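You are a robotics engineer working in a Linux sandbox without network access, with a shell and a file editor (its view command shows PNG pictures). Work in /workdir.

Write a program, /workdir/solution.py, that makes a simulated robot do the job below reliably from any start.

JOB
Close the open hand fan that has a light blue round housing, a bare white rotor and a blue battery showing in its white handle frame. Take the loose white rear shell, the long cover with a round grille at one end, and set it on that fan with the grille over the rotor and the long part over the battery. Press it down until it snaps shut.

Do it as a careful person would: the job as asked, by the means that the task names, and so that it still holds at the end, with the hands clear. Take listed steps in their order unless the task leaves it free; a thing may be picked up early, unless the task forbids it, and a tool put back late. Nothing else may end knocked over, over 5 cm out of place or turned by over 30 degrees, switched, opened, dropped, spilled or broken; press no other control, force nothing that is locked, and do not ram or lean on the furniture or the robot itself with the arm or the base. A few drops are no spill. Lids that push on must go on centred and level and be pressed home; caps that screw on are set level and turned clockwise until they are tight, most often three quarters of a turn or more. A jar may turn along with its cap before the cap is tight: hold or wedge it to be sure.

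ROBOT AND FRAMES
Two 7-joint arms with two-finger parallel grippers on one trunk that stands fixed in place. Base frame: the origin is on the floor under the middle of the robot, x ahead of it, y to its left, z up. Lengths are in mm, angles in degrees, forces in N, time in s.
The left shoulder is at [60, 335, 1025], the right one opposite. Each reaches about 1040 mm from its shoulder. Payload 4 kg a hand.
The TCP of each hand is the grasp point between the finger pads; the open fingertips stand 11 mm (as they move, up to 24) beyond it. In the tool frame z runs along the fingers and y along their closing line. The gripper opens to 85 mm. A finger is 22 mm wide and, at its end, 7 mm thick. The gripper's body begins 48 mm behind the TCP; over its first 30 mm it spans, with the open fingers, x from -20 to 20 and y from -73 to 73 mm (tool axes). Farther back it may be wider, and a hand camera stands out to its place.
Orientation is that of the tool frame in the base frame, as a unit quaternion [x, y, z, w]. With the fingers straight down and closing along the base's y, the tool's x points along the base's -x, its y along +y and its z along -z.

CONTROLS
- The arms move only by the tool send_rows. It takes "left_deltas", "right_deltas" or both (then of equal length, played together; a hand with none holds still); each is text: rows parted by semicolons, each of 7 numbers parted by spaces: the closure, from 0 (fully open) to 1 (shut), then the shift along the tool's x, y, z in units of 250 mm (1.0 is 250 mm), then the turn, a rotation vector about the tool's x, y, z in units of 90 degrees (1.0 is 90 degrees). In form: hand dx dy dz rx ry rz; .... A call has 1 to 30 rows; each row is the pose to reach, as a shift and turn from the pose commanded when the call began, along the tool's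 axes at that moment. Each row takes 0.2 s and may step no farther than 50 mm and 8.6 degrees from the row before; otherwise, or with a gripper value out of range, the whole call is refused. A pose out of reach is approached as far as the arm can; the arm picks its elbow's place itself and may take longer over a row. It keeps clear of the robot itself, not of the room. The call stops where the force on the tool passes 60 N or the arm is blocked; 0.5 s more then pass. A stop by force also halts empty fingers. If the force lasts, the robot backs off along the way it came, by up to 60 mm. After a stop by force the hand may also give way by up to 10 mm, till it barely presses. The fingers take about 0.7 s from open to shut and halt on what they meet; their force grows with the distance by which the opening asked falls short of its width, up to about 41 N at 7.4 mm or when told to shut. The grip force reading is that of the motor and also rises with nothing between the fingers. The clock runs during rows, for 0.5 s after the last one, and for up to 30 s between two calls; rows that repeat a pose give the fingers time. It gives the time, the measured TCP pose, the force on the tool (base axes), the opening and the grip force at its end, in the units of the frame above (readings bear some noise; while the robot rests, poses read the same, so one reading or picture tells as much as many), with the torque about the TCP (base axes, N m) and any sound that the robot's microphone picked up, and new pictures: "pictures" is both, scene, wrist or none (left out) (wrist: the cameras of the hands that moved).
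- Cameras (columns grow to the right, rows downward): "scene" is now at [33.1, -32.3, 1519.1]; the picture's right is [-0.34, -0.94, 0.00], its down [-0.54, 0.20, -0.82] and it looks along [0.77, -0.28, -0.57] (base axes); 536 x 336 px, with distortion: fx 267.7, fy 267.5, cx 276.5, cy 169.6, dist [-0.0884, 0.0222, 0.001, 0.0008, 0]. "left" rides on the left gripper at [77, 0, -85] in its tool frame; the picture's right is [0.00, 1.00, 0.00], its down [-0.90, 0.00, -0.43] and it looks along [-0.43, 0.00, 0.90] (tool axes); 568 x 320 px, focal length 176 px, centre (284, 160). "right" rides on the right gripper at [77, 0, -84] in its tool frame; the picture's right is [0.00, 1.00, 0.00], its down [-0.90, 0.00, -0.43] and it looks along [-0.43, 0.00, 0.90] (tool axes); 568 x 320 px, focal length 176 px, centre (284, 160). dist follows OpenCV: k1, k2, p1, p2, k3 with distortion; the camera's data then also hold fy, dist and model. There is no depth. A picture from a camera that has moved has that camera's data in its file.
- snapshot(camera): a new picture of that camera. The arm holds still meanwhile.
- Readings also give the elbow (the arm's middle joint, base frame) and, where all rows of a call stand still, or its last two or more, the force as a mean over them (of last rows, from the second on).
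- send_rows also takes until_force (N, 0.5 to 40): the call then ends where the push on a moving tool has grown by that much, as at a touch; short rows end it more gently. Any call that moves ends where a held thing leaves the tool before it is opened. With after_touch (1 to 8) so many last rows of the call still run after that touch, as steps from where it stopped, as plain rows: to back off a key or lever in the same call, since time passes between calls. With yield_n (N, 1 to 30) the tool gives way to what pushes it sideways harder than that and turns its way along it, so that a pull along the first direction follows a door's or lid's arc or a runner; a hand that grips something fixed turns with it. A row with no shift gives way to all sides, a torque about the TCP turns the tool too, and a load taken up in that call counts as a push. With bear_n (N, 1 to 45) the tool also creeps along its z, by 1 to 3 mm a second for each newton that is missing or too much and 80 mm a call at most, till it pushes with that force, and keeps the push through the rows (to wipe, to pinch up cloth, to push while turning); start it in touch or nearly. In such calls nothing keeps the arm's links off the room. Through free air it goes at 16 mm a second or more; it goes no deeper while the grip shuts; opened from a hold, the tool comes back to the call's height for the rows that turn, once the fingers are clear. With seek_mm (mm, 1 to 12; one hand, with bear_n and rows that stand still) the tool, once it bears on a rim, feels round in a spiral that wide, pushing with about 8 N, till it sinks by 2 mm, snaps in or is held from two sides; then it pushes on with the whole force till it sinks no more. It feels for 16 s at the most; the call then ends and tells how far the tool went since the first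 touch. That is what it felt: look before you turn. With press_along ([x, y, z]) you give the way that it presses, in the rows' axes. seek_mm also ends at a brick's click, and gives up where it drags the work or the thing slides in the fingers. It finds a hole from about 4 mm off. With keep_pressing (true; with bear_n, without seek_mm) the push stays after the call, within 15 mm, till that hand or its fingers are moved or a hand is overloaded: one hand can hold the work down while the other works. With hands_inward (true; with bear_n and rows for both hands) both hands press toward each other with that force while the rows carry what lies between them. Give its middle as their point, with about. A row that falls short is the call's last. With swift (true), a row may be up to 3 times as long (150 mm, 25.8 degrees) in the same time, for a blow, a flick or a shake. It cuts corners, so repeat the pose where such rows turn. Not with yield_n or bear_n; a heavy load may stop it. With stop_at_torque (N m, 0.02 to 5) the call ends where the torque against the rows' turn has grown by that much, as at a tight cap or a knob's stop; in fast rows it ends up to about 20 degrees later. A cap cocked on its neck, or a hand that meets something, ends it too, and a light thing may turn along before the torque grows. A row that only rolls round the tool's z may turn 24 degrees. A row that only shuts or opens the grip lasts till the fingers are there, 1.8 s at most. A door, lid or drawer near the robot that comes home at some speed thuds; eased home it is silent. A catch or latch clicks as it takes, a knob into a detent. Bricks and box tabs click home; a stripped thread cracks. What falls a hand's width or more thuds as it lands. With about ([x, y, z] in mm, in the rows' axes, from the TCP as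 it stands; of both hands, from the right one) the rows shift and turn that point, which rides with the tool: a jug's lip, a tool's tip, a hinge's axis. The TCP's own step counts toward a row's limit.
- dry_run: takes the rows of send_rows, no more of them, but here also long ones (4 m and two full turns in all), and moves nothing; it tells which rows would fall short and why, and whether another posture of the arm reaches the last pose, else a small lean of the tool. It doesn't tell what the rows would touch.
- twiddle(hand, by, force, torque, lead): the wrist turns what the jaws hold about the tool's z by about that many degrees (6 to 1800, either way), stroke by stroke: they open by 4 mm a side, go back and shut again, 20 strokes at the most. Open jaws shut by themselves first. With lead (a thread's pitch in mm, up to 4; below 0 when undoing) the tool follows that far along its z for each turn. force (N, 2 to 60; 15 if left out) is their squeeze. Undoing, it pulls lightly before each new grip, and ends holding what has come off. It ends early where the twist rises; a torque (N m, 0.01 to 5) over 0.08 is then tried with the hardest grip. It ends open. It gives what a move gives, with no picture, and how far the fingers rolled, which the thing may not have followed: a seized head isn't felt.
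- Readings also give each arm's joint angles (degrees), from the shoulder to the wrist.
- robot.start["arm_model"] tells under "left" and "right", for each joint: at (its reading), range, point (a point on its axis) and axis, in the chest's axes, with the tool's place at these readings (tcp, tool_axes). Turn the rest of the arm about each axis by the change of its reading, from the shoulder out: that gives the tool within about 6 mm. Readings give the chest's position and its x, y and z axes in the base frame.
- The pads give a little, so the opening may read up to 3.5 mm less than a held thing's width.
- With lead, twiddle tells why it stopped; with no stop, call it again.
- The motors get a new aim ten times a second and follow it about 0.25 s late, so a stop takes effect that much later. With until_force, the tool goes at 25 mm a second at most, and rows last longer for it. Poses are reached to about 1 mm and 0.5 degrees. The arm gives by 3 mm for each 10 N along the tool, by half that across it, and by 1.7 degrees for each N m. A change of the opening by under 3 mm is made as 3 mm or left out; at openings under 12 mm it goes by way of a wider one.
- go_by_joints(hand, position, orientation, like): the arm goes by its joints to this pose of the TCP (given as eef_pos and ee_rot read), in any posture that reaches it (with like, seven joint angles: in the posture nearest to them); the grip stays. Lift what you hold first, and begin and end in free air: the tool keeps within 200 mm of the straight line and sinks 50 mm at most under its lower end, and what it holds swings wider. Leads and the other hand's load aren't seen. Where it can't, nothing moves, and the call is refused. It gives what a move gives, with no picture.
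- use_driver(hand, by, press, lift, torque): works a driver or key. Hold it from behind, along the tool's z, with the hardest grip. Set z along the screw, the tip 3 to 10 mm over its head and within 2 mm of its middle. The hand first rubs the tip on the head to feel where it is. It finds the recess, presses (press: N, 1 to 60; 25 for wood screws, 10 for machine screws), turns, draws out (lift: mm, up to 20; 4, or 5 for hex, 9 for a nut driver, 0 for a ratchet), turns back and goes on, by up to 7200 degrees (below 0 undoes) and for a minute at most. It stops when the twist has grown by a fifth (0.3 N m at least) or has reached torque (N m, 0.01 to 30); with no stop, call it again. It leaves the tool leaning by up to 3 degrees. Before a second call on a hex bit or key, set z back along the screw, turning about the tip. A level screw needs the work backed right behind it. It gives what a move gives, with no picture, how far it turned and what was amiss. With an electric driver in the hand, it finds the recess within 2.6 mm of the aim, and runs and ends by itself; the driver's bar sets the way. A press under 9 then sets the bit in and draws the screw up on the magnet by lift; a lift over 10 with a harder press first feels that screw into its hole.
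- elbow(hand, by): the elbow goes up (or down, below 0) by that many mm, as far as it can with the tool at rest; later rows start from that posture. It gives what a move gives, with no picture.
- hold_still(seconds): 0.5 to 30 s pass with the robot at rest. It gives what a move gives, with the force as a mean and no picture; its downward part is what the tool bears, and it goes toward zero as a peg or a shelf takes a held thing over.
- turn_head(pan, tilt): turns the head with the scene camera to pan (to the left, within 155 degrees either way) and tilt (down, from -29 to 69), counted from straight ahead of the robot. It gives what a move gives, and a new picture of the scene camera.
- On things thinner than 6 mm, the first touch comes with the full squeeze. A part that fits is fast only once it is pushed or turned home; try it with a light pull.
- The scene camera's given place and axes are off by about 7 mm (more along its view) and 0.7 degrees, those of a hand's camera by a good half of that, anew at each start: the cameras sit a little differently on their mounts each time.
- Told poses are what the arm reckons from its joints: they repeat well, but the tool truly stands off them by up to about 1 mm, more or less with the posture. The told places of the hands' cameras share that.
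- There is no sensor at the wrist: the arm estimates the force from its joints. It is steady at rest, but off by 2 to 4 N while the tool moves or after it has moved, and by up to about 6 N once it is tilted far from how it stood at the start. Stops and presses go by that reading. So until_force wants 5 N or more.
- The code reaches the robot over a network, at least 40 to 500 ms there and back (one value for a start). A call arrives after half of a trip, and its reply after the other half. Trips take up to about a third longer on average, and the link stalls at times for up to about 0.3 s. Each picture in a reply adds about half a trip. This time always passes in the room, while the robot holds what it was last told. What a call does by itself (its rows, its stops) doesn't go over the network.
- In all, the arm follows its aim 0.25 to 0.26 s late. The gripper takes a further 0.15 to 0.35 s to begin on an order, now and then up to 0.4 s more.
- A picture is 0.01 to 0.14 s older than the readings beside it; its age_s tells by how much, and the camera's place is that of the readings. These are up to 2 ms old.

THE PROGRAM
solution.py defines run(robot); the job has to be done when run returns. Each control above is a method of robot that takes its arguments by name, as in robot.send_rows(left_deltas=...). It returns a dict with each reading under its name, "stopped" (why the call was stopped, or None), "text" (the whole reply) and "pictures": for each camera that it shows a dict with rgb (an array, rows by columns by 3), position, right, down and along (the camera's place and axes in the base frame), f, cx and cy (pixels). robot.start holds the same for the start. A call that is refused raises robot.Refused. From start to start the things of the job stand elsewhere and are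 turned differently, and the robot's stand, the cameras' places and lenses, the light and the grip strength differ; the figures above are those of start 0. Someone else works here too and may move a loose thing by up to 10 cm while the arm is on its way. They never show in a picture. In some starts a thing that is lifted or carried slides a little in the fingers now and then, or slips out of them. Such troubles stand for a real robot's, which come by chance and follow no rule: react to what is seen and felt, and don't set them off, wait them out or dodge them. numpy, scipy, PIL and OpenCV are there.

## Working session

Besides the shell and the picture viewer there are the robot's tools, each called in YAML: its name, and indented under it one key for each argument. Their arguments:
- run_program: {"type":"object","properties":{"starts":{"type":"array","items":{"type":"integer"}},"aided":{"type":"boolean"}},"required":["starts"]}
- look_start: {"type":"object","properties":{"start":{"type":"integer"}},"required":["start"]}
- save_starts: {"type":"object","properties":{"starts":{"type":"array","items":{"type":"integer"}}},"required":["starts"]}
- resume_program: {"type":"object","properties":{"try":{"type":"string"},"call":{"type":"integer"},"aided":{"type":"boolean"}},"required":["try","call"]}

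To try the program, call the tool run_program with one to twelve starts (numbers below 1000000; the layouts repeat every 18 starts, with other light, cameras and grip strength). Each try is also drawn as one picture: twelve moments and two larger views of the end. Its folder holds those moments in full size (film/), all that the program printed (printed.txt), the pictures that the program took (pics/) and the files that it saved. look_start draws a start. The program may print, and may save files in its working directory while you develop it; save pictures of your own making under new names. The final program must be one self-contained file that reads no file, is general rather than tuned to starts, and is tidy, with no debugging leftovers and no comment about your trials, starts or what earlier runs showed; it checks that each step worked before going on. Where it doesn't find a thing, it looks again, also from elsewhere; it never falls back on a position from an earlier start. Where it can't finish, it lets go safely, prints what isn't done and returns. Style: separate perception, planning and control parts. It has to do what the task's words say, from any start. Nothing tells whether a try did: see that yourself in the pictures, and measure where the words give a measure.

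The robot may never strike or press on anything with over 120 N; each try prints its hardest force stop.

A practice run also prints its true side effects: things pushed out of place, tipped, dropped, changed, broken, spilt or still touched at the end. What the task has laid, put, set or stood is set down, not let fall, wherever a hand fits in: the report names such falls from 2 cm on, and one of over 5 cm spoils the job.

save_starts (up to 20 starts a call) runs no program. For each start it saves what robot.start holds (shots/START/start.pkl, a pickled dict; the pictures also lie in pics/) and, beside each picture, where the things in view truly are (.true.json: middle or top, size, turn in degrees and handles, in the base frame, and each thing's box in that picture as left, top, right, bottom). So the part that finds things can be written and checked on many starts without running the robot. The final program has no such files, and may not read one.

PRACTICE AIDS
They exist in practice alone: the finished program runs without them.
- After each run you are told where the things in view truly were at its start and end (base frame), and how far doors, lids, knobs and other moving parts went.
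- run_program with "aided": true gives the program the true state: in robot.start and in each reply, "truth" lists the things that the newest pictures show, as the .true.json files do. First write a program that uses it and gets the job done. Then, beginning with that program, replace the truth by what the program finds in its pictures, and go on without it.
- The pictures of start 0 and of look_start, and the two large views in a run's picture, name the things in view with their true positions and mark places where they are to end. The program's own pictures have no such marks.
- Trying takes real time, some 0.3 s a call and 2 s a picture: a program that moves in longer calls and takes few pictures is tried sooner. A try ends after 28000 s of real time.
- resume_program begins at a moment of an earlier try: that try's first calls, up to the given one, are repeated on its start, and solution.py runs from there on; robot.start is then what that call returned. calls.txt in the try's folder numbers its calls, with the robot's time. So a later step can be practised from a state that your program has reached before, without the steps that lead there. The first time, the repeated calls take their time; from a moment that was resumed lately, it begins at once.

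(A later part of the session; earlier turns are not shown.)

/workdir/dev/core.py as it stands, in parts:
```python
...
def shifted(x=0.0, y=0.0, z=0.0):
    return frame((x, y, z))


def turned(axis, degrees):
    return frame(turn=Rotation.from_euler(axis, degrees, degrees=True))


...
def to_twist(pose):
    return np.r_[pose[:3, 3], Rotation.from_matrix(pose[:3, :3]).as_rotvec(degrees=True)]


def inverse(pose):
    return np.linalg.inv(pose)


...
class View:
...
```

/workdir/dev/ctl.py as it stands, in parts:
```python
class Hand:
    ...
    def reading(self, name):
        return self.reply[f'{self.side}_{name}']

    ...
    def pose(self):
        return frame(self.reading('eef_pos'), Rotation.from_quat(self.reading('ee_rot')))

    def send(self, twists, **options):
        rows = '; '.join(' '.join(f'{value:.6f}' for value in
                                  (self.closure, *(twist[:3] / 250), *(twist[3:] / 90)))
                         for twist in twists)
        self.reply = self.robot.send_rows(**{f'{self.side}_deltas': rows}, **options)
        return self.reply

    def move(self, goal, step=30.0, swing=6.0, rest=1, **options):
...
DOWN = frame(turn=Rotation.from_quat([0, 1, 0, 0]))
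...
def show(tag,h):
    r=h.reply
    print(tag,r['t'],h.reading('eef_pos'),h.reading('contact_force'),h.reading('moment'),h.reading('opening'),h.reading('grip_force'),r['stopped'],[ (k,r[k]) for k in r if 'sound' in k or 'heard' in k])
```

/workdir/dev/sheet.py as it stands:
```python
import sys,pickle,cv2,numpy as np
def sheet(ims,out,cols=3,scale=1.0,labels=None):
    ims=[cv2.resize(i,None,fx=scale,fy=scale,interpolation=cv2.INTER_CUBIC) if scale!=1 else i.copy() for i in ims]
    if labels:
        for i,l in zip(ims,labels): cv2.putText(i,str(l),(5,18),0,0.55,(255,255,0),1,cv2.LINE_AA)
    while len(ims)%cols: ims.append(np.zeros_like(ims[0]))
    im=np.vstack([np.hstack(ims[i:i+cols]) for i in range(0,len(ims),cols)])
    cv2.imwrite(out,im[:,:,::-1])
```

resume_program:
  try: "008_start2"
  call: 33
  aided: true

```text
start 2: the program ran to its end; ended at 76 s after 50 calls; force stops 0; side effects: shell is still touched; picture: runs/009_start2/film.png
truly, at the start (base frame, mm): handle frame middle [786.0, -72.0, 781.0], turned -88.0 degrees; battery cell middle [751.0, -73.0, 777.0], turned -88.0 degrees; packed fan box middle [810.0, -255.0, 799.0], turned -90.0 degrees; rear shell middle [733.0, 120.0, 779.0], turned -90.0 degrees; fan rotor middle [836.0, -70.0, 796.0], turned to 0.0 degrees (shut 0.0, open 360.0); box lid middle [810.0, -411.0, 881.0], turned to 100.0 degrees (shut 0.0, open 170.0); open hand fan middle [838.0, -70.0, 776.0], turned -88.0 degrees; empty fan box middle [810.0, -365.0, 799.0], turned -90.0 degrees; driver lever middle [831.0, 303.0, 802.0], turned to -0.0 degrees (shut 0.0, open 7.0); electric screwdriver middle [822.0, 300.0, 778.0], turned -71.0 degrees
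truly, at the end (base frame, mm): handle frame middle [791.0, -68.0, 783.0], turned -91.0 degrees; rear shell middle [790.0, -70.0, 803.0], turned -88.0 degrees; fan rotor middle [841.0, -65.0, 798.0], turned to -0.0 degrees (shut 0.0, open 360.0); fan button middle [805.0, -85.0, 786.0], slid to -0.0 (shut 0.0, open 1.0); open hand fan middle [843.0, -69.0, 779.0], turned -91.0 degrees; motor plug middle [798.0, -60.0, 785.0], turned -91.0 degrees; battery cell middle [756.0, -68.0, 780.0], turned -91.0 degrees; charger switch middle [969.0, -112.0, 787.0], turned to -0.0 degrees (shut 0.0, open 20.0); cell charger middle [995.0, -90.0, 780.0], turned -90.0 degrees; packed fan box middle [810.0, -255.0, 799.0], turned -90.0 degrees; rubber stamp middle [970.0, -235.0, 798.0], turned -90.0 degrees; cell charger cord middle [1066.0, -50.0, 769.0]; cell charger plug middle [1112.0, -10.0, 830.0], turned -90.0 degrees; direction slide middle [772.0, 283.0, 799.0], slid to 0.0 (shut 0.0, open 6.0); empty fan box middle [810.0, -365.0, 799.0], turned -90.0 degrees; bottom left small parts cabinet drawer middle [1075.0, -235.0, 789.0], slid to 0.0 (shut 0.0, open 125.0)
truly, parts that move: fan rotor turns from 0 (shut) to 360 (open) degrees: 0 at the start, 0 to 0 on the way, -0 at the end; box lid turns from 0 (shut) to 170 (open) degrees: 100 at the start, 100 to 100 on the way, 100 at the end; driver lever turns from 0 (shut) to 7 (open) degrees: -0 at the start, -0 to -0 on the way, -0 at the end; charger switch turns from 0 (shut) to 20 (open) degrees: -0 at the start, -0 to -0 on the way, -0 at the end; second left small parts cabinet drawer slides from 0 (shut) to 125 (open) mm: 0 at the start, 0 to 0 on the way, 0 at the end; third left small parts cabinet drawer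 slides from 0 (shut) to 125 (open) mm: 0 at the start, 0 to 0 on the way, 0 at the end; top left small parts cabinet drawer slides from 0 (shut) to 125 (open) mm: 0 at the start, 0 to 0 on the way, 0 at the end; bottom left small parts cabinet drawer slides from 0 (shut) to 125 (open) mm: 0 at the start, 0 to 0 on the way, 0 at the end
1, 166.8]
left_elbow: [440.1, 497.0, 1093.1]
right_eef_pos: [822.5, -77.0, 830.9]
right_ee_rot: [-0.269, 0.911, 0.057, 0.308]
right_contact_force: [0.6, -1.5, -0.4]
right_mean force: [0.4, -1.45, -0.69]
right_moment: [0.2, -0.09, 0.14]
right_opening: 59.6
right_grip_force: 26.2
right_joint angles: [-0.5, 64.1, -38.7, 63.4, 51.9, 28.9, 165.5]
right_elbow: [437.0, -340.0, 1211.9]
right joints allow a turn about the tool's z of: [360.0, -20.0]
chest position: [-0.1, 0.0, 1024.8]
chest axes: [[1.0, 0.0, 0.0], [0.0, 1.0, 0.0], [0.0, 0.0, 1.0]]
head pan, tilt: [8.3, 51.1]
1 [-0.12 -0.65 14.74 -0.01  0.05 -0.1 ]
press 47.0 [822.8, -76.8, 828.5] [1.0, -2.3, -0.2] [0.23, -0.02, 0.23] 59.6 26.3 None []
2 [-0.58 -0.83 12.88 -0.01  0.05 -0.1 ]
press 49.0 [822.6, -77.0, 826.6] [0.6, -2.2, 0.0] [0.2, -0.02, 0.17] 59.6 26.0 None []
3 [-0.62 -0.61 11.62  0.25 -0.03 -0.04]
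press 51.0 [822.7, -76.9, 825.3] [0.7, -2.4, 1.9] [0.32, 0.02, 0.24] 59.6 26.7 None []
4 [-0.42 -0.41 10.88  0.25 -0.03 -0.04]
press 53.1 [823.0, -76.7, 824.6] [0.4, -2.4, 4.1] [0.34, 0.07, 0.26] 59.6 25.8 None []
5 [-0.51  0.8  10.63  0.49 -0.08 -0.  ]
press 55.1 [822.9, -75.6, 824.3] [-0.4, -2.8, 5.4] [0.51, 0.03, 0.31] 59.6 26.1 None []
6 [-0.17  0.88 10.46  0.47  0.02  0.01]
press 57.1 [823.3, -75.5, 824.2] [-0.7, -3.2, 6.9] [0.57, 0.11, 0.29] 59.6 26.1 None []
7 [ 0.52  0.97 10.19  0.71 -0.03  0.04]
press 59.1 [824.0, -75.5, 824.0] [-0.8, -2.3, 8.2] [0.52, 0.27, 0.22] 59.6 25.8 None []
8 [ 1.2   2.    9.91  0.82 -0.    0.06]
press 61.1 [824.7, -74.5, 823.8] [-1.3, -2.8, 9.5] [0.6, 0.26, 0.23] 59.6 26.2 None []
9 [ 1.48  1.9   9.77  0.82 -0.    0.06]
press 63.1 [825.0, -74.6, 823.7] [-0.6, -2.4, 10.5] [0.62, 0.26, 0.2] 59.6 25.8 None []
10 [ 1.81  2.01  9.17  0.9  -0.24 -0.04]
press 65.1 [825.3, -74.5, 823.1] [-1.5, -2.0, 12.0] [0.62, 0.14, 0.16] 59.6 25.7 None []
11 [ 2.87  2.06  8.98  1.06 -0.42 -0.04]
press 67.1 [826.3, -74.5, 823.0] [-2.6, -2.7, 14.1] [0.63, 0.13, 0.19] 59.6 25.7 None []
12 [ 3.49  2.06  8.72  1.1  -0.56 -0.02]
press 69.1 [826.9, -74.5, 822.8] [-2.1, -3.0, 15.4] [0.71, 0.1, 0.23] 59.6 25.9 None []
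13 [ 4.33  1.97  8.25  1.17 -0.81 -0.02]
press 71.1 [827.7, -74.6, 822.4] [-2.3, -3.0, 16.0] [0.72, 0.1, 0.21] 59.6 26.0 None []
14 [ 5.29  1.9   8.08  1.35 -0.99 -0.13]
press 73.1 [828.6, -74.7, 822.3] [-1.7, -2.9, 17.5] [0.77, 0.08, 0.2] 59.6 26.2 None []
15 [ 6.14  1.68  7.65  1.35 -0.99 -0.13]
press 75.1 [829.5, -74.9, 822.0] [-2.4, -2.9, 18.5] [0.78, -0.03, 0.14] 59.6 26.5 None []
```

```bash
cd /workdir/dev && cat > t3.py <<'E'
import pickle,numpy as np,sys
from sheet import sheet
log=pickle.load(open(f'../runs/{sys.argv[1]}/log.pkl','rb'))[0]
idx=eval(sys.argv[2]); x0,x1,y0,y1=eval(sys.argv[3])
g=lambda a:(255*(a/255.)**0.8).astype(np.uint8)
sheet([np.ascontiguousarray(g(log[i][2]['rgb'][y0:y1,x0:x1])[::-1,::-1]) for i in idx],'a.png',2,float(sys.argv[4]),[f'{i} {log[i][0]}' for i in idx])
E
python t3.py 009_start2 "[1,5,7,11,19,31]" "(170,380,30,150)" 4.2
```

```text
(no output)
```

View /workdir/dev/a.png

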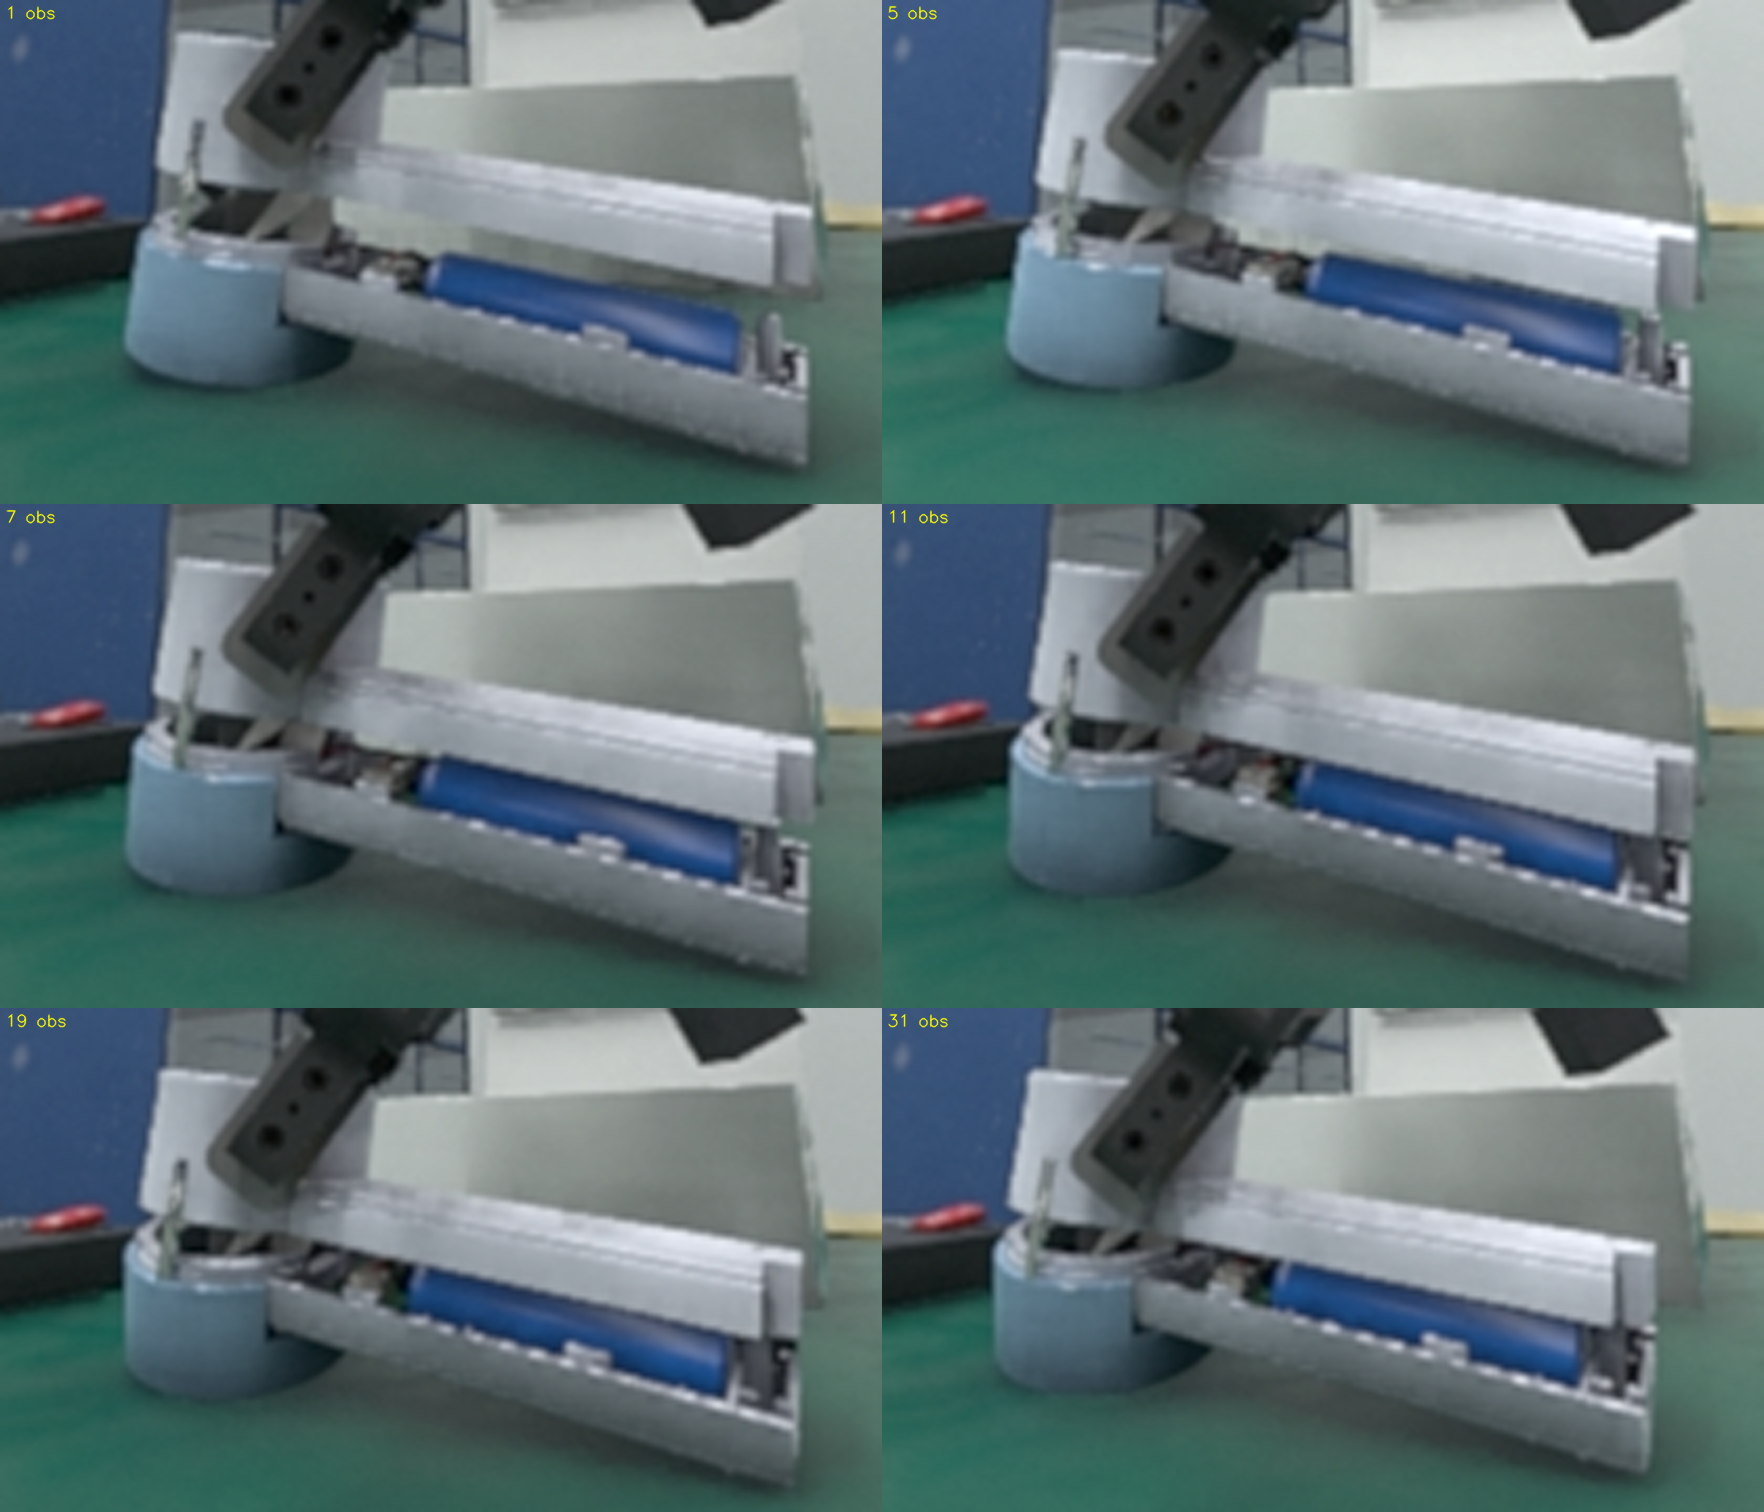

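```bash
cd /workdir && cat > dev/exp7.py <<'E'

def run(robot):
    log0,fan,held,hc,oc=pickle.load(open('/workdir/runs/008_start2/log.pkl','rb'))
    H=Hand(robot,'right'); O=Hand(robot,'left'); H.in_camera=hc; O.in_camera=oc
    H.closure=1-55/85
    H.reply=O.reply=robot.hold_still(seconds=0.5)
    log=[]
    def look(tag,h=H):
        r=robot.snapshot(camera=h.side); log.append((tag,h.side,r['pictures'][h.side],h.pose,h.reading('opening'),H.pose)); return View(r['pictures'][h.side],h.pose)
    O.move(shifted(-50,150,150)@O.pose)
    H.move(shifted(0,0,100)@H.pose)
    S=shifted(600,-40,1050)
    H.move(shifted(0,-120,0)@S@inverse(held))
    P=shifted(600,-40+100,1045)@turned('z',-90)@turned('y',-95)@DOWN@turned('z',180)@shifted(-77,0,85)
    O.reply=robot.go_by_joints(hand='left',position=list(P[:3,3]),orientation=list(Rotation.from_matrix(P[:3,:3]).as_quat()))
    print(to_twist(inverse(P)@O.pose))
    for tag,Q in (('side',shifted(0,15,0)),('side low',shifted(0,15,25)),('yaw45',shifted(0,15,0)@turned('z',45)),('yaw90',shifted(0,25,0)@turned('z',90)),('yaw90 edge',shifted(31,35,0)@turned('z',90)),('yaw90 edge',shifted(-31,35,0)@turned('z',90)),
        ('back',shifted(0,0,0)),('roll40',shifted(20,10,0)@turned('x',40)),('roll80',shifted(40,10,0)@turned('x',80)),('roll80',shifted(90,30,0)@turned('x',80))):
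        H.move(S@Q@inverse(held)); show(tag,H); print(to_twist(inverse(S@Q)@H.pose@held)); look(tag,O)
    pickle.dump((log,fan,held,H.in_camera,O.in_camera),open('log.pkl','wb'))
E
cat dev/core.py dev/ctl.py dev/exp7.py > solution.py
```

```text
(no output)
```

resume_program:
  try: "008_start2"
  call: 33

```text
start 2: the program ran to its end; ended at 79 s after 25 calls; force stops 0; side effects: shell tipped; shell is still touched; picture: runs/010_start2/film.png
truly, at the start (base frame, mm): handle frame middle [786.0, -72.0, 781.0], turned -88.0 degrees; battery cell middle [751.0, -73.0, 777.0], turned -88.0 degrees; packed fan box middle [810.0, -255.0, 799.0], turned -90.0 degrees; rear shell middle [733.0, 120.0, 779.0], turned -90.0 degrees; fan rotor middle [836.0, -70.0, 796.0], turned to 0.0 degrees (shut 0.0, open 360.0); box lid middle [810.0, -411.0, 881.0], turned to 100.0 degrees (shut 0.0, open 170.0); open hand fan middle [838.0, -70.0, 776.0], turned -88.0 degrees; empty fan box middle [810.0, -365.0, 799.0], turned -90.0 degrees; driver lever middle [831.0, 303.0, 802.0], turned to -0.0 degrees (shut 0.0, open 7.0); electric screwdriver middle [822.0, 300.0, 778.0], turned -71.0 degrees
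truly, at the end (base frame, mm): handle frame middle [786.0, -72.0, 781.0], turned -88.0 degrees; rear shell middle [638.0, -13.0, 1055.0], turned -135.0 degrees; battery cell middle [751.0, -73.0, 777.0], turned -88.0 degrees; fan rotor middle [836.0, -70.0, 796.0], turned to 0.0 degrees (shut 0.0, open 360.0); open hand fan middle [838.0, -70.0, 776.0], turned -88.0 degrees; packed fan box middle [810.0, -255.0, 799.0], turned -90.0 degrees; charger switch middle [969.0, -112.0, 787.0], turned to -0.0 degrees (shut 0.0, open 20.0); cell charger middle [995.0, -90.0, 780.0], turned -90.0 degrees; box lid middle [810.0, -411.0, 881.0], turned to 100.0 degrees (shut 0.0, open 170.0); empty fan box middle [810.0, -365.0, 799.0], turned -90.0 degrees; rubber stamp middle [970.0, -235.0, 798.0], turned -90.0 degrees; driver lever middle [831.0, 303.0, 802.0], turned to -0.0 degrees (shut 0.0, open 7.0); top left small parts cabinet drawer middle [1075.0, -235.0, 1008.0], slid to 0.0 (shut 0.0, open 125.0); electric screwdriver middle [822.0, 300.0, 778.0], turned -71.0 degrees
truly, parts that move: fan rotor turns from 0 (shut) to 360 (open) degrees: 0 at the start, 0 to 0 on the way, 0 at the end; box lid turns from 0 (shut) to 170 (open) degrees: 100 at the start, 100 to 100 on the way, 100 at the end; driver lever turns from 0 (shut) to 7 (open) degrees: -0 at the start, -0 to -0 on the way, -0 at the end; fan button slides from 0 (shut) to 1 (open) mm: -0 at the start, -0 to -0 on the way, -0 at the end; charger switch turns from 0 (shut) to 20 (open) degrees: -0 at the start, -0 to -0 on the way, -0 at the end; direction slide slides from 0 (shut) to 6 (open) mm: 0 at the start, 0 to 0 on the way, 0 at the end; third left small parts cabinet drawer slides from 0 (shut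) to 125 (open) mm: 0 at the start, 0 to 0 on the way, 0 at the end; second left small parts cabinet drawer slides from 0 (shut) to 125 (open) mm: 0 at the start, 0 to 0 on the way, 0 at the end
[ 0.11  0.1  -0.18 -0.07 -0.01  0.28]
side 60.6 [591.8, -29.7, 1075.2] [-0.9, -0.7, -1.0] [0.1, -0.38, -0.12] 59.6 11.7 None []
[-0.16  0.3   0.07  0.08 -0.08 -0.03]
side low 62.0 [591.8, -30.4, 1100.1] [-0.7, -2.5, -2.1] [0.38, -0.31, 0.15] 59.6 11.8 None []
[-0.28 -0.37 -0.07  0.09  0.18  0.09]
yaw45 65.0 [597.3, -33.7, 1081.0] [0.7, -1.3, -0.6] [0.09, -0.09, 0.04] 59.2 12.0 None []
[ 0.73 -0.76  5.86 -0.06 -0.12 -9.94]
yaw90 66.2 [597.3, -33.7, 1081.0] [0.4, -1.1, -0.7] [0.07, -0.09, 0.02] 59.2 11.7 None []
[-10.06  -1.09   5.85  -0.18  -0.05 -55.06]
yaw90 edge 67.5 [597.3, -33.7, 1081.0] [0.4, -1.1, -0.7] [0.08, -0.1, 0.02] 59.2 11.7 None []
[-20.06  29.91   5.85  -0.18  -0.05 -55.06]
yaw90 edge 68.8 [597.3, -33.7, 1081.0] [0.4, -1.2, -0.7] [0.09, -0.1, 0.01] 59.2 11.8 None []
[-20.06 -32.09   5.85  -0.18  -0.05 -55.06]
back 71.2 [591.4, -45.1, 1075.2] [-0.3, -0.9, -0.9] [0.17, -0.14, -0.01] 59.2 11.5 None []
[-0.72 -0.12  0.01 -0.12  0.21  0.42]
roll40 73.9 [611.8, -50.3, 1066.6] [-0.1, -2.4, -2.8] [0.41, -0.17, 0.06] 59.2 12.0 None []
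[-0.14  0.05  0.62  0.03 -0.06 -0.36]
roll80 76.6 [632.9, -55.6, 1048.3] [-1.2, -3.6, -2.7] [0.34, -0.3, -0.08] 59.2 12.3 None []
[ 0.84 -1.01 -0.23  0.26  0.11  0.14]
roll80 78.2 [681.8, -34.9, 1050.4] [-0.9, -3.5, -2.9] [0.55, -0.25, -0.1] 59.2 11.6 None []
[-0.18  0.9  -0.58 -0.42 -0.09  0.27]
```

```bash
cd /workdir/dev && python t3.py 010_start2 "[0,1,2,7,8,9]" "(0,568,0,320)" 1.6
```

```text
(no output)
```

View /workdir/dev/a.png

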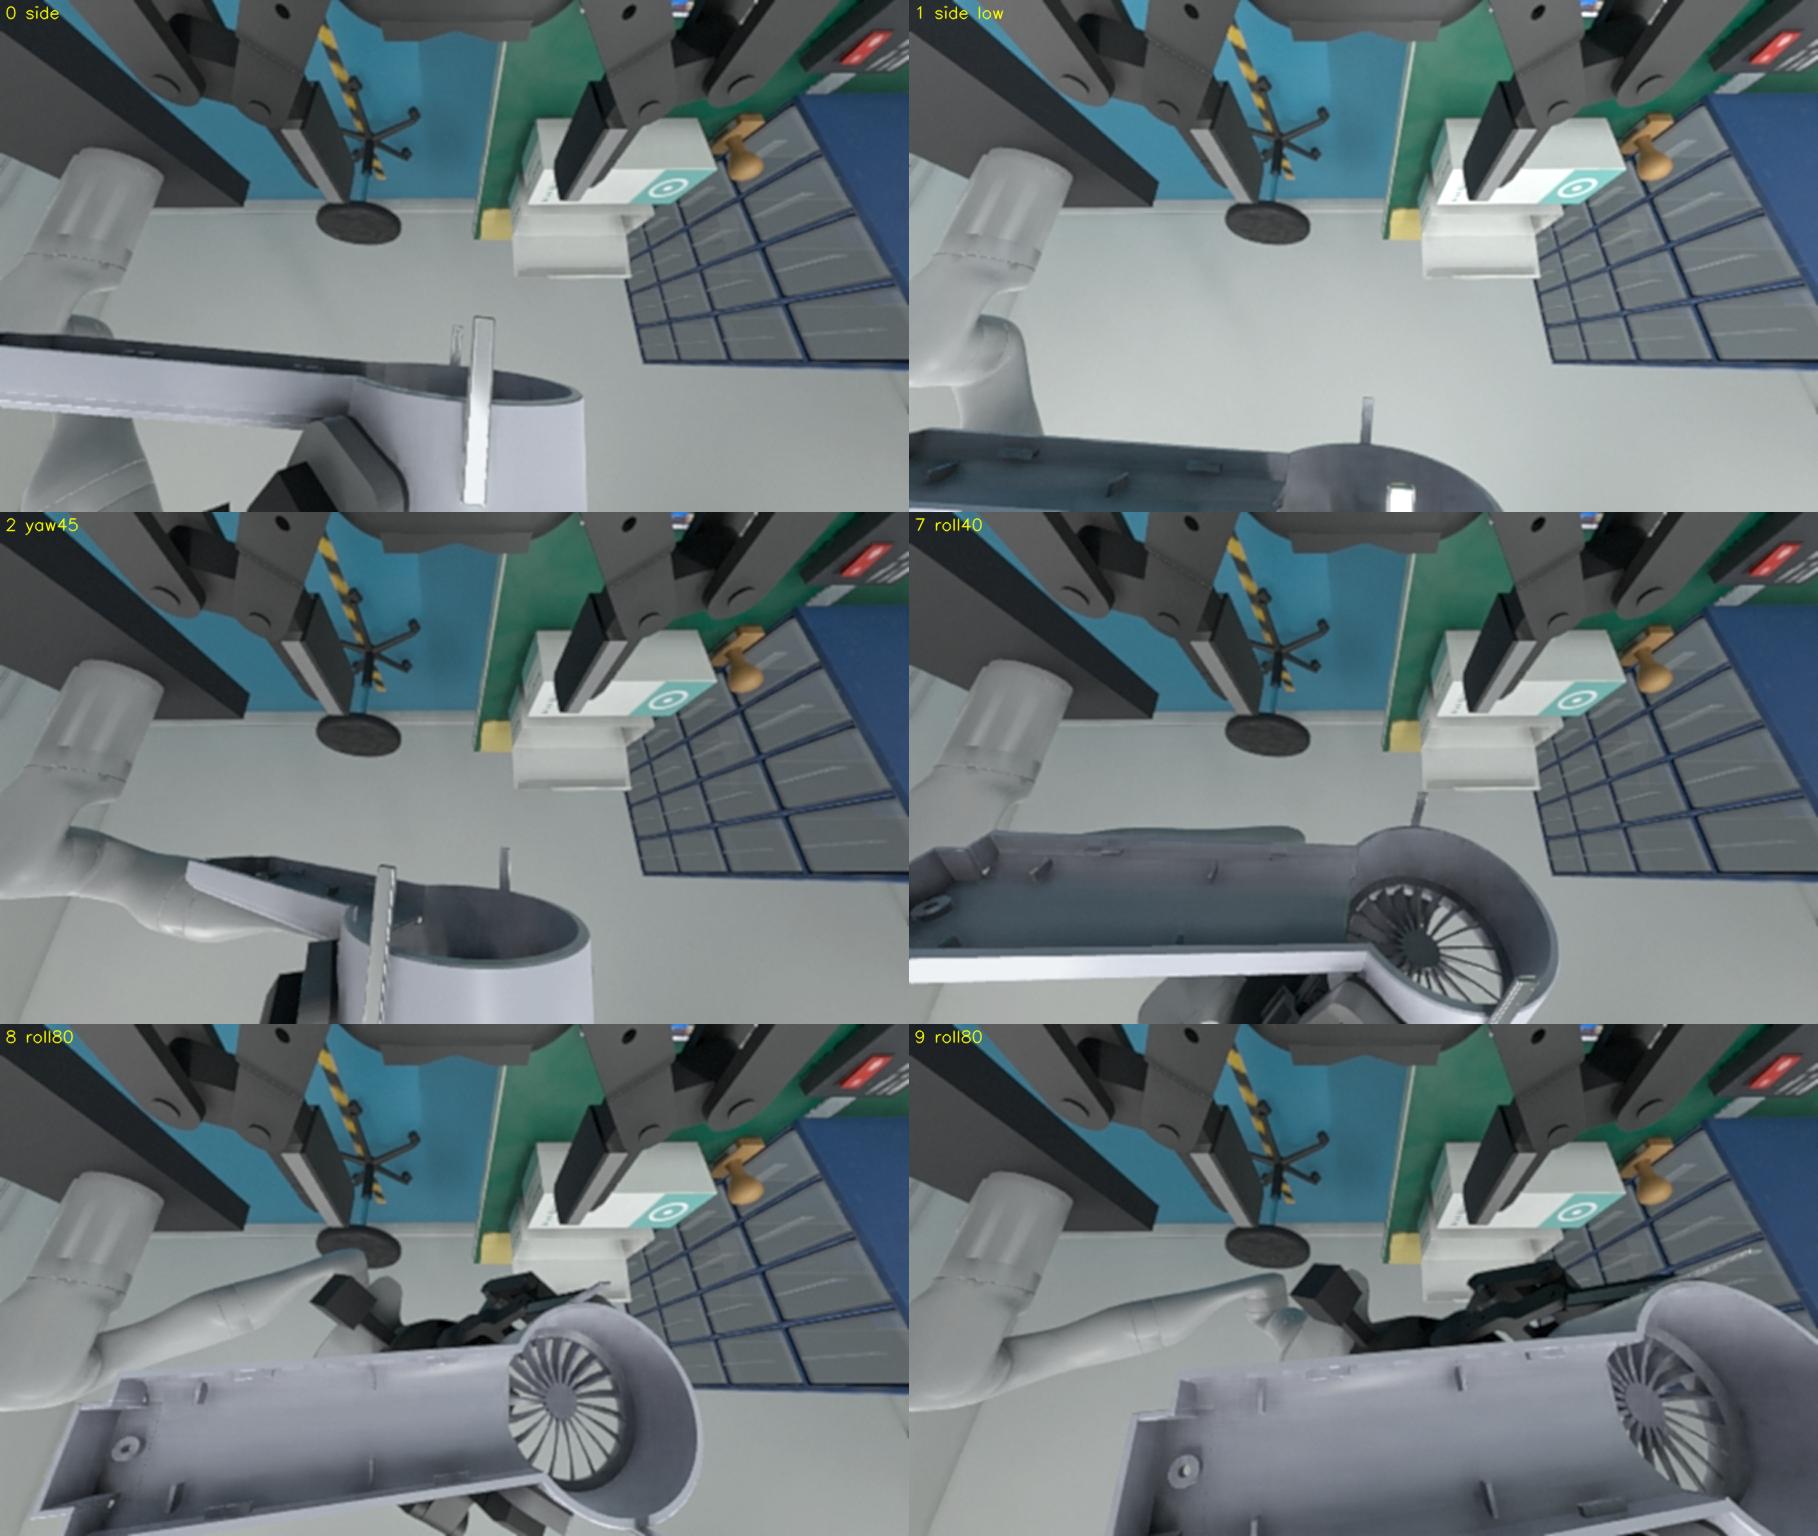

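```bash
cd /workdir && cat > dev/exp6.py <<'E'

def run(robot):
    log0,fan,held,hc,oc=pickle.load(open('/workdir/runs/008_start2/log.pkl','rb'))
    H=Hand(robot,'right'); O=Hand(robot,'left'); H.in_camera=hc; O.in_camera=oc
    H.closure=1-55/85
    H.reply=O.reply=robot.hold_still(seconds=0.5)
    log=[]
    def look(tag,h=H):
        r=robot.snapshot(camera=h.side); log.append((tag,h.side,r['pictures'][h.side],h.pose,h.reading('opening'))); return View(r['pictures'][h.side],h.pose)
    H.closure=1.0
    def st(tag): print(tag,to_twist(inverse(fan)@H.pose@held),H.reading('mean force'),H.reading('opening'),H.reply['stopped'],[l for l in H.reply['text'].split('\n') if 'sound' in l or 'click' in l or 'hear' in l])
    for y in (0.2,0.6,1.0,-0.3,1.4):
        for z in np.arange(16,7,-1.5):
            H.move(fan@shifted(0,y,z)@inverse(held),step=6,rest=2); st(y)
            if H.reading('mean force')[2]>1.5: break
        else: break
    look('down'); look('obs',O)
    for k in range(16):
        H.send([np.r_[inverse(H.pose)[:3,:3]@-fan[:3,2]*2,0,0,0]]*3); st(k)
        if k%2: look('down'); look('obs',O)
        if H.reading('contact_force')[2]>30: break
    pickle.dump((log,fan,held,H.in_camera,O.in_camera),open('log.pkl','wb'))
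E
cat dev/core.py dev/ctl.py dev/exp6.py > solution.py
```

```text
(no output)
```

resume_program:
  try: "008_start2"
  call: 33

```text
start 2: the program ran to its end; ended at 78 s after 41 calls; force stops 0; side effects: shell is still touched; picture: runs/011_start2/film.png
truly, at the start (base frame, mm): handle frame middle [786.0, -72.0, 781.0], turned -88.0 degrees; battery cell middle [751.0, -73.0, 777.0], turned -88.0 degrees; packed fan box middle [810.0, -255.0, 799.0], turned -90.0 degrees; rear shell middle [733.0, 120.0, 779.0], turned -90.0 degrees; fan rotor middle [836.0, -70.0, 796.0], turned to 0.0 degrees (shut 0.0, open 360.0); box lid middle [810.0, -411.0, 881.0], turned to 100.0 degrees (shut 0.0, open 170.0); open hand fan middle [838.0, -70.0, 776.0], turned -88.0 degrees; empty fan box middle [810.0, -365.0, 799.0], turned -90.0 degrees; driver lever middle [831.0, 303.0, 802.0], turned to -0.0 degrees (shut 0.0, open 7.0); electric screwdriver middle [822.0, 300.0, 778.0], turned -71.0 degrees
truly, at the end (base frame, mm): handle frame middle [789.0, -72.0, 783.0], turned -88.0 degrees; rear shell middle [790.0, -71.0, 796.0], turned -89.0 degrees; fan button middle [803.0, -88.0, 781.0], slid to -0.0 (shut 0.0, open 1.0); open hand fan middle [840.0, -70.0, 773.0], turned -88.0 degrees; battery cell middle [754.0, -73.0, 784.0], turned -88.0 degrees; charger switch middle [969.0, -112.0, 787.0], turned to -0.0 degrees (shut 0.0, open 20.0); cell charger middle [995.0, -90.0, 780.0], turned -90.0 degrees; packed fan box middle [810.0, -255.0, 799.0], turned -90.0 degrees; rubber stamp middle [970.0, -235.0, 798.0], turned -90.0 degrees; cell charger cord middle [1066.0, -50.0, 769.0]; cell charger plug middle [1112.0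, -10.0, 830.0], turned -90.0 degrees; direction slide middle [772.0, 283.0, 799.0], slid to 0.0 (shut 0.0, open 6.0); bottom left small parts cabinet drawer middle [1075.0, -235.0, 789.0], slid to 0.0 (shut 0.0, open 125.0); empty fan box middle [810.0, -365.0, 799.0], turned -90.0 degrees; third left small parts cabinet drawer middle [1075.0, -235.0, 862.0], slid to 0.0 (shut 0.0, open 125.0); air speed tester middle [1054.0, 142.0, 778.0], turned -90.0 degrees
truly, parts that move: fan rotor turns from 0 (shut) to 360 (open) degrees: 0 at the start, 0 to 0 on the way, -0 at the end; box lid turns from 0 (shut) to 170 (open) degrees: 100 at the start, 100 to 100 on the way, 100 at the end; driver lever turns from 0 (shut) to 7 (open) degrees: -0 at the start, -0 to -0 on the way, -0 at the end; fan button slides from 0 (shut) to 1 (open) mm: -0 at the start, -0 to -0 on the way, -0 at the end; charger switch turns from 0 (shut) to 20 (open) degrees: -0 at the start, -0 to -0 on the way, -0 at the end; direction slide slides from 0 (shut) to 6 (open) mm: 0 at the start, 0 to 0 on the way, 0 at the end; third left small parts cabinet drawer slides from 0 (shut) to 125 (open) mm: 0 at the start, 0 to 0 on the way, 0 at the end; bottom left small parts cabinet drawer slides from 0 (shut) to 125 (open) mm: 0 at the start, 0 to 0 on the way, 0 at the end
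0.2 [-0.   -0.45 14.82 -0.03  0.04  0.01] [-0.93, -1.32, -0.88] 59.6 None []
0.2 [-0.46  0.57 14.99 -0.03  0.04  0.01] [-0.85, -1.6, -1.52] 59.6 None []
0.2 [-0.42 -0.43 12.56 -0.03  0.04  0.01] [0.49, -1.87, 0.24] 59.6 None []
0.2 [ 0.48  0.74 11.53 -0.03  0.04  0.01] [0.97, -2.4, -1.02] 59.6 None []
0.2 [-0.59 -0.42  9.86 -0.03  0.04  0.01] [-0.34, -1.9, -0.78] 59.6 None []
0.2 [ 0.22  0.89  9.22  0.08 -0.3  -0.1 ] [1.11, -1.99, -0.57] 59.6 None []
0 [-0.16  0.72  8.11  0.13 -0.03 -0.09] [2.03, -1.78, 0.96] 59.6 None []
1 [ 0.1   1.16  5.94  0.21  0.11 -0.05] [0.99, -0.56, 1.59] 59.6 None []
2 [ 0.4   1.05  4.49  0.21  0.11 -0.05] [0.8, -0.25, 2.14] 59.6 None []
3 [ 0.61  1.02  4.41  0.19 -0.16 -0.17] [0.41, -0.65, 4.02] 59.6 None []
4 [ 0.82  1.08  4.3   0.3  -0.25 -0.06] [-0.13, -0.78, 4.99] 59.6 None []
5 [ 1.38  1.29  4.05  0.1  -0.45  0.03] [-1.8, -1.85, 6.61] 59.6 None []
6 [ 3.07  0.09 -0.65  0.21 -0.79 -0.08] [2.25, -2.88, 2.79] 59.6 None []
7 [ 2.97  0.15 -0.81  0.34 -0.87 -0.07] [2.02, -2.99, 4.27] 59.6 None []
8 [ 3.    0.5  -0.94  0.41 -0.74  0.07] [-0.35, -3.18, 5.4] 59.6 None []
9 [ 3.43  1.17 -1.32  0.4  -0.63 -0.03] [-0.98, -3.46, 7.46] 59.6 None []
10 [ 3.82  1.48 -1.43  0.45 -0.84 -0.05] [-0.47, -3.43, 9.05] 59.6 None []
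11 [ 4.7   1.62 -1.92  0.6  -0.96 -0.01] [-0.96, -3.9, 11.77] 59.6 None []
12 [ 5.32  1.86 -2.88  0.76 -1.03 -0.11] [-0.52, -2.31, 13.26] 59.6 None []
13 [ 6.22  1.76 -3.56  0.81 -1.24 -0.13] [0.46, -2.62, 14.92] 59.6 None []
14 [ 6.44  2.12 -3.75  0.95 -1.35 -0.09] [-0.57, -3.61, 16.37] 59.6 None []
15 [ 7.09  2.03 -4.1   1.01 -1.56 -0.11] [-1.54, -3.27, 18.27] 59.6 None []
```

```bash
cd /workdir/dev && python t3.py 011_start2 "[1,3,5,7,9,17]" "(170,380,30,150)" 4.2
```

```text
(no output)
```

View /workdir/dev/a.png

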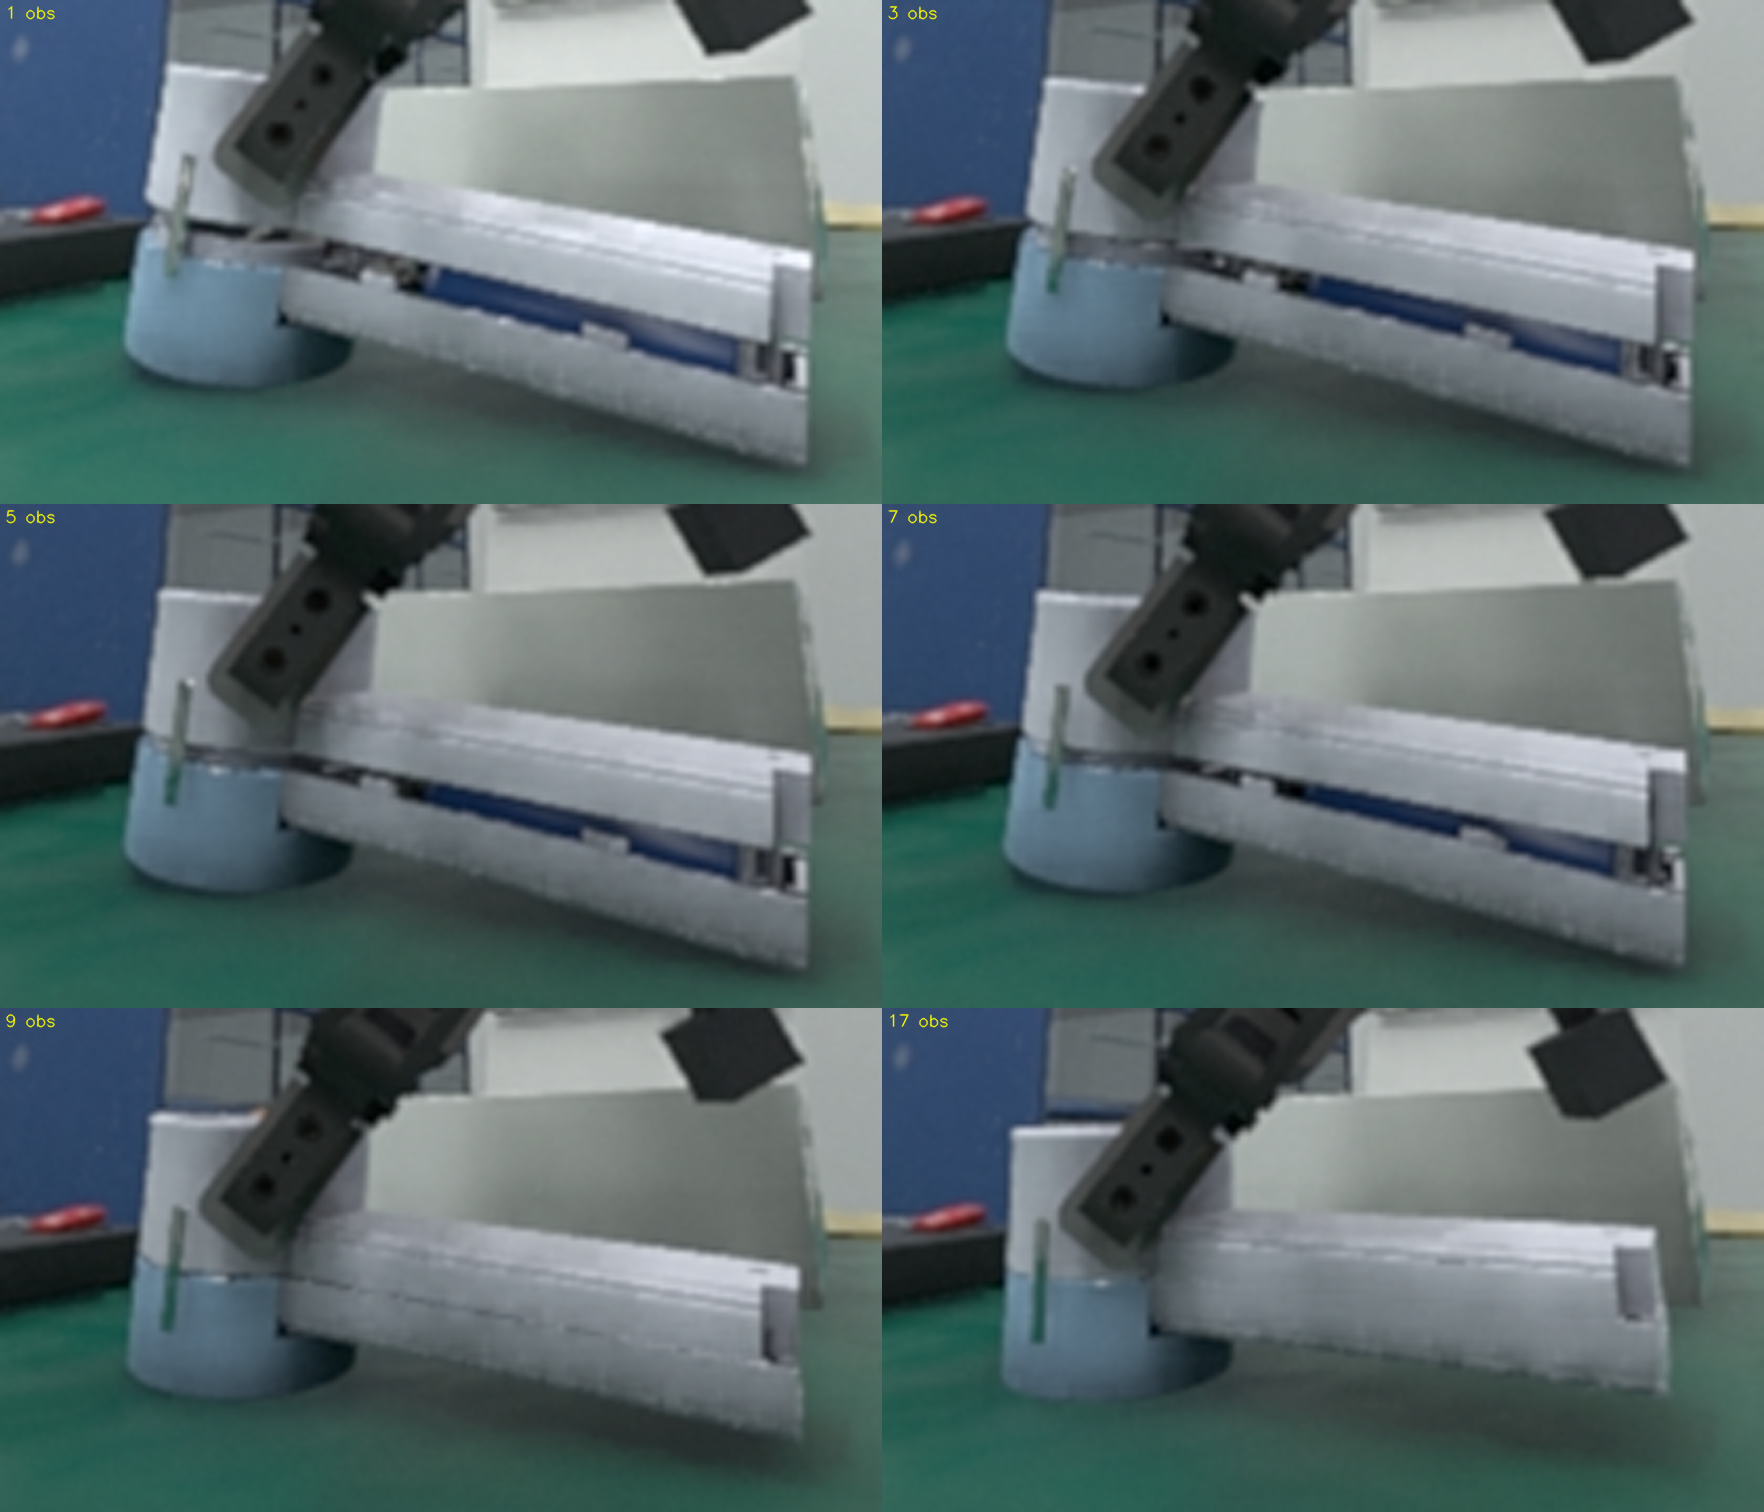

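```bash
cd /workdir && python - <<'E'
s=open('dev/exp6.py').read()
s=s.replace("[l for l in H.reply['text'].split('\\n') if 'sound' in l or 'click' in l or 'hear' in l]","[l for l in H.reply['text'].split('\\n') if not l.startswith(('left','right','chest','head','t:'))]")
s=s.replace("    pickle.dump(","""    print(H.reply['text']); print(list(H.reply))
    for k in range(6):
        H.send([np.r_[inverse(H.pose)[:3,:3]@fan[:3,2]*8,0,0,0]]*3); st('up'); look('obs',O)
    pickle.dump(""")
open('dev/exp6.py','w').write(s)
E
cat dev/core.py dev/ctl.py dev/exp6.py > solution.py
```

```text
(no output)
```

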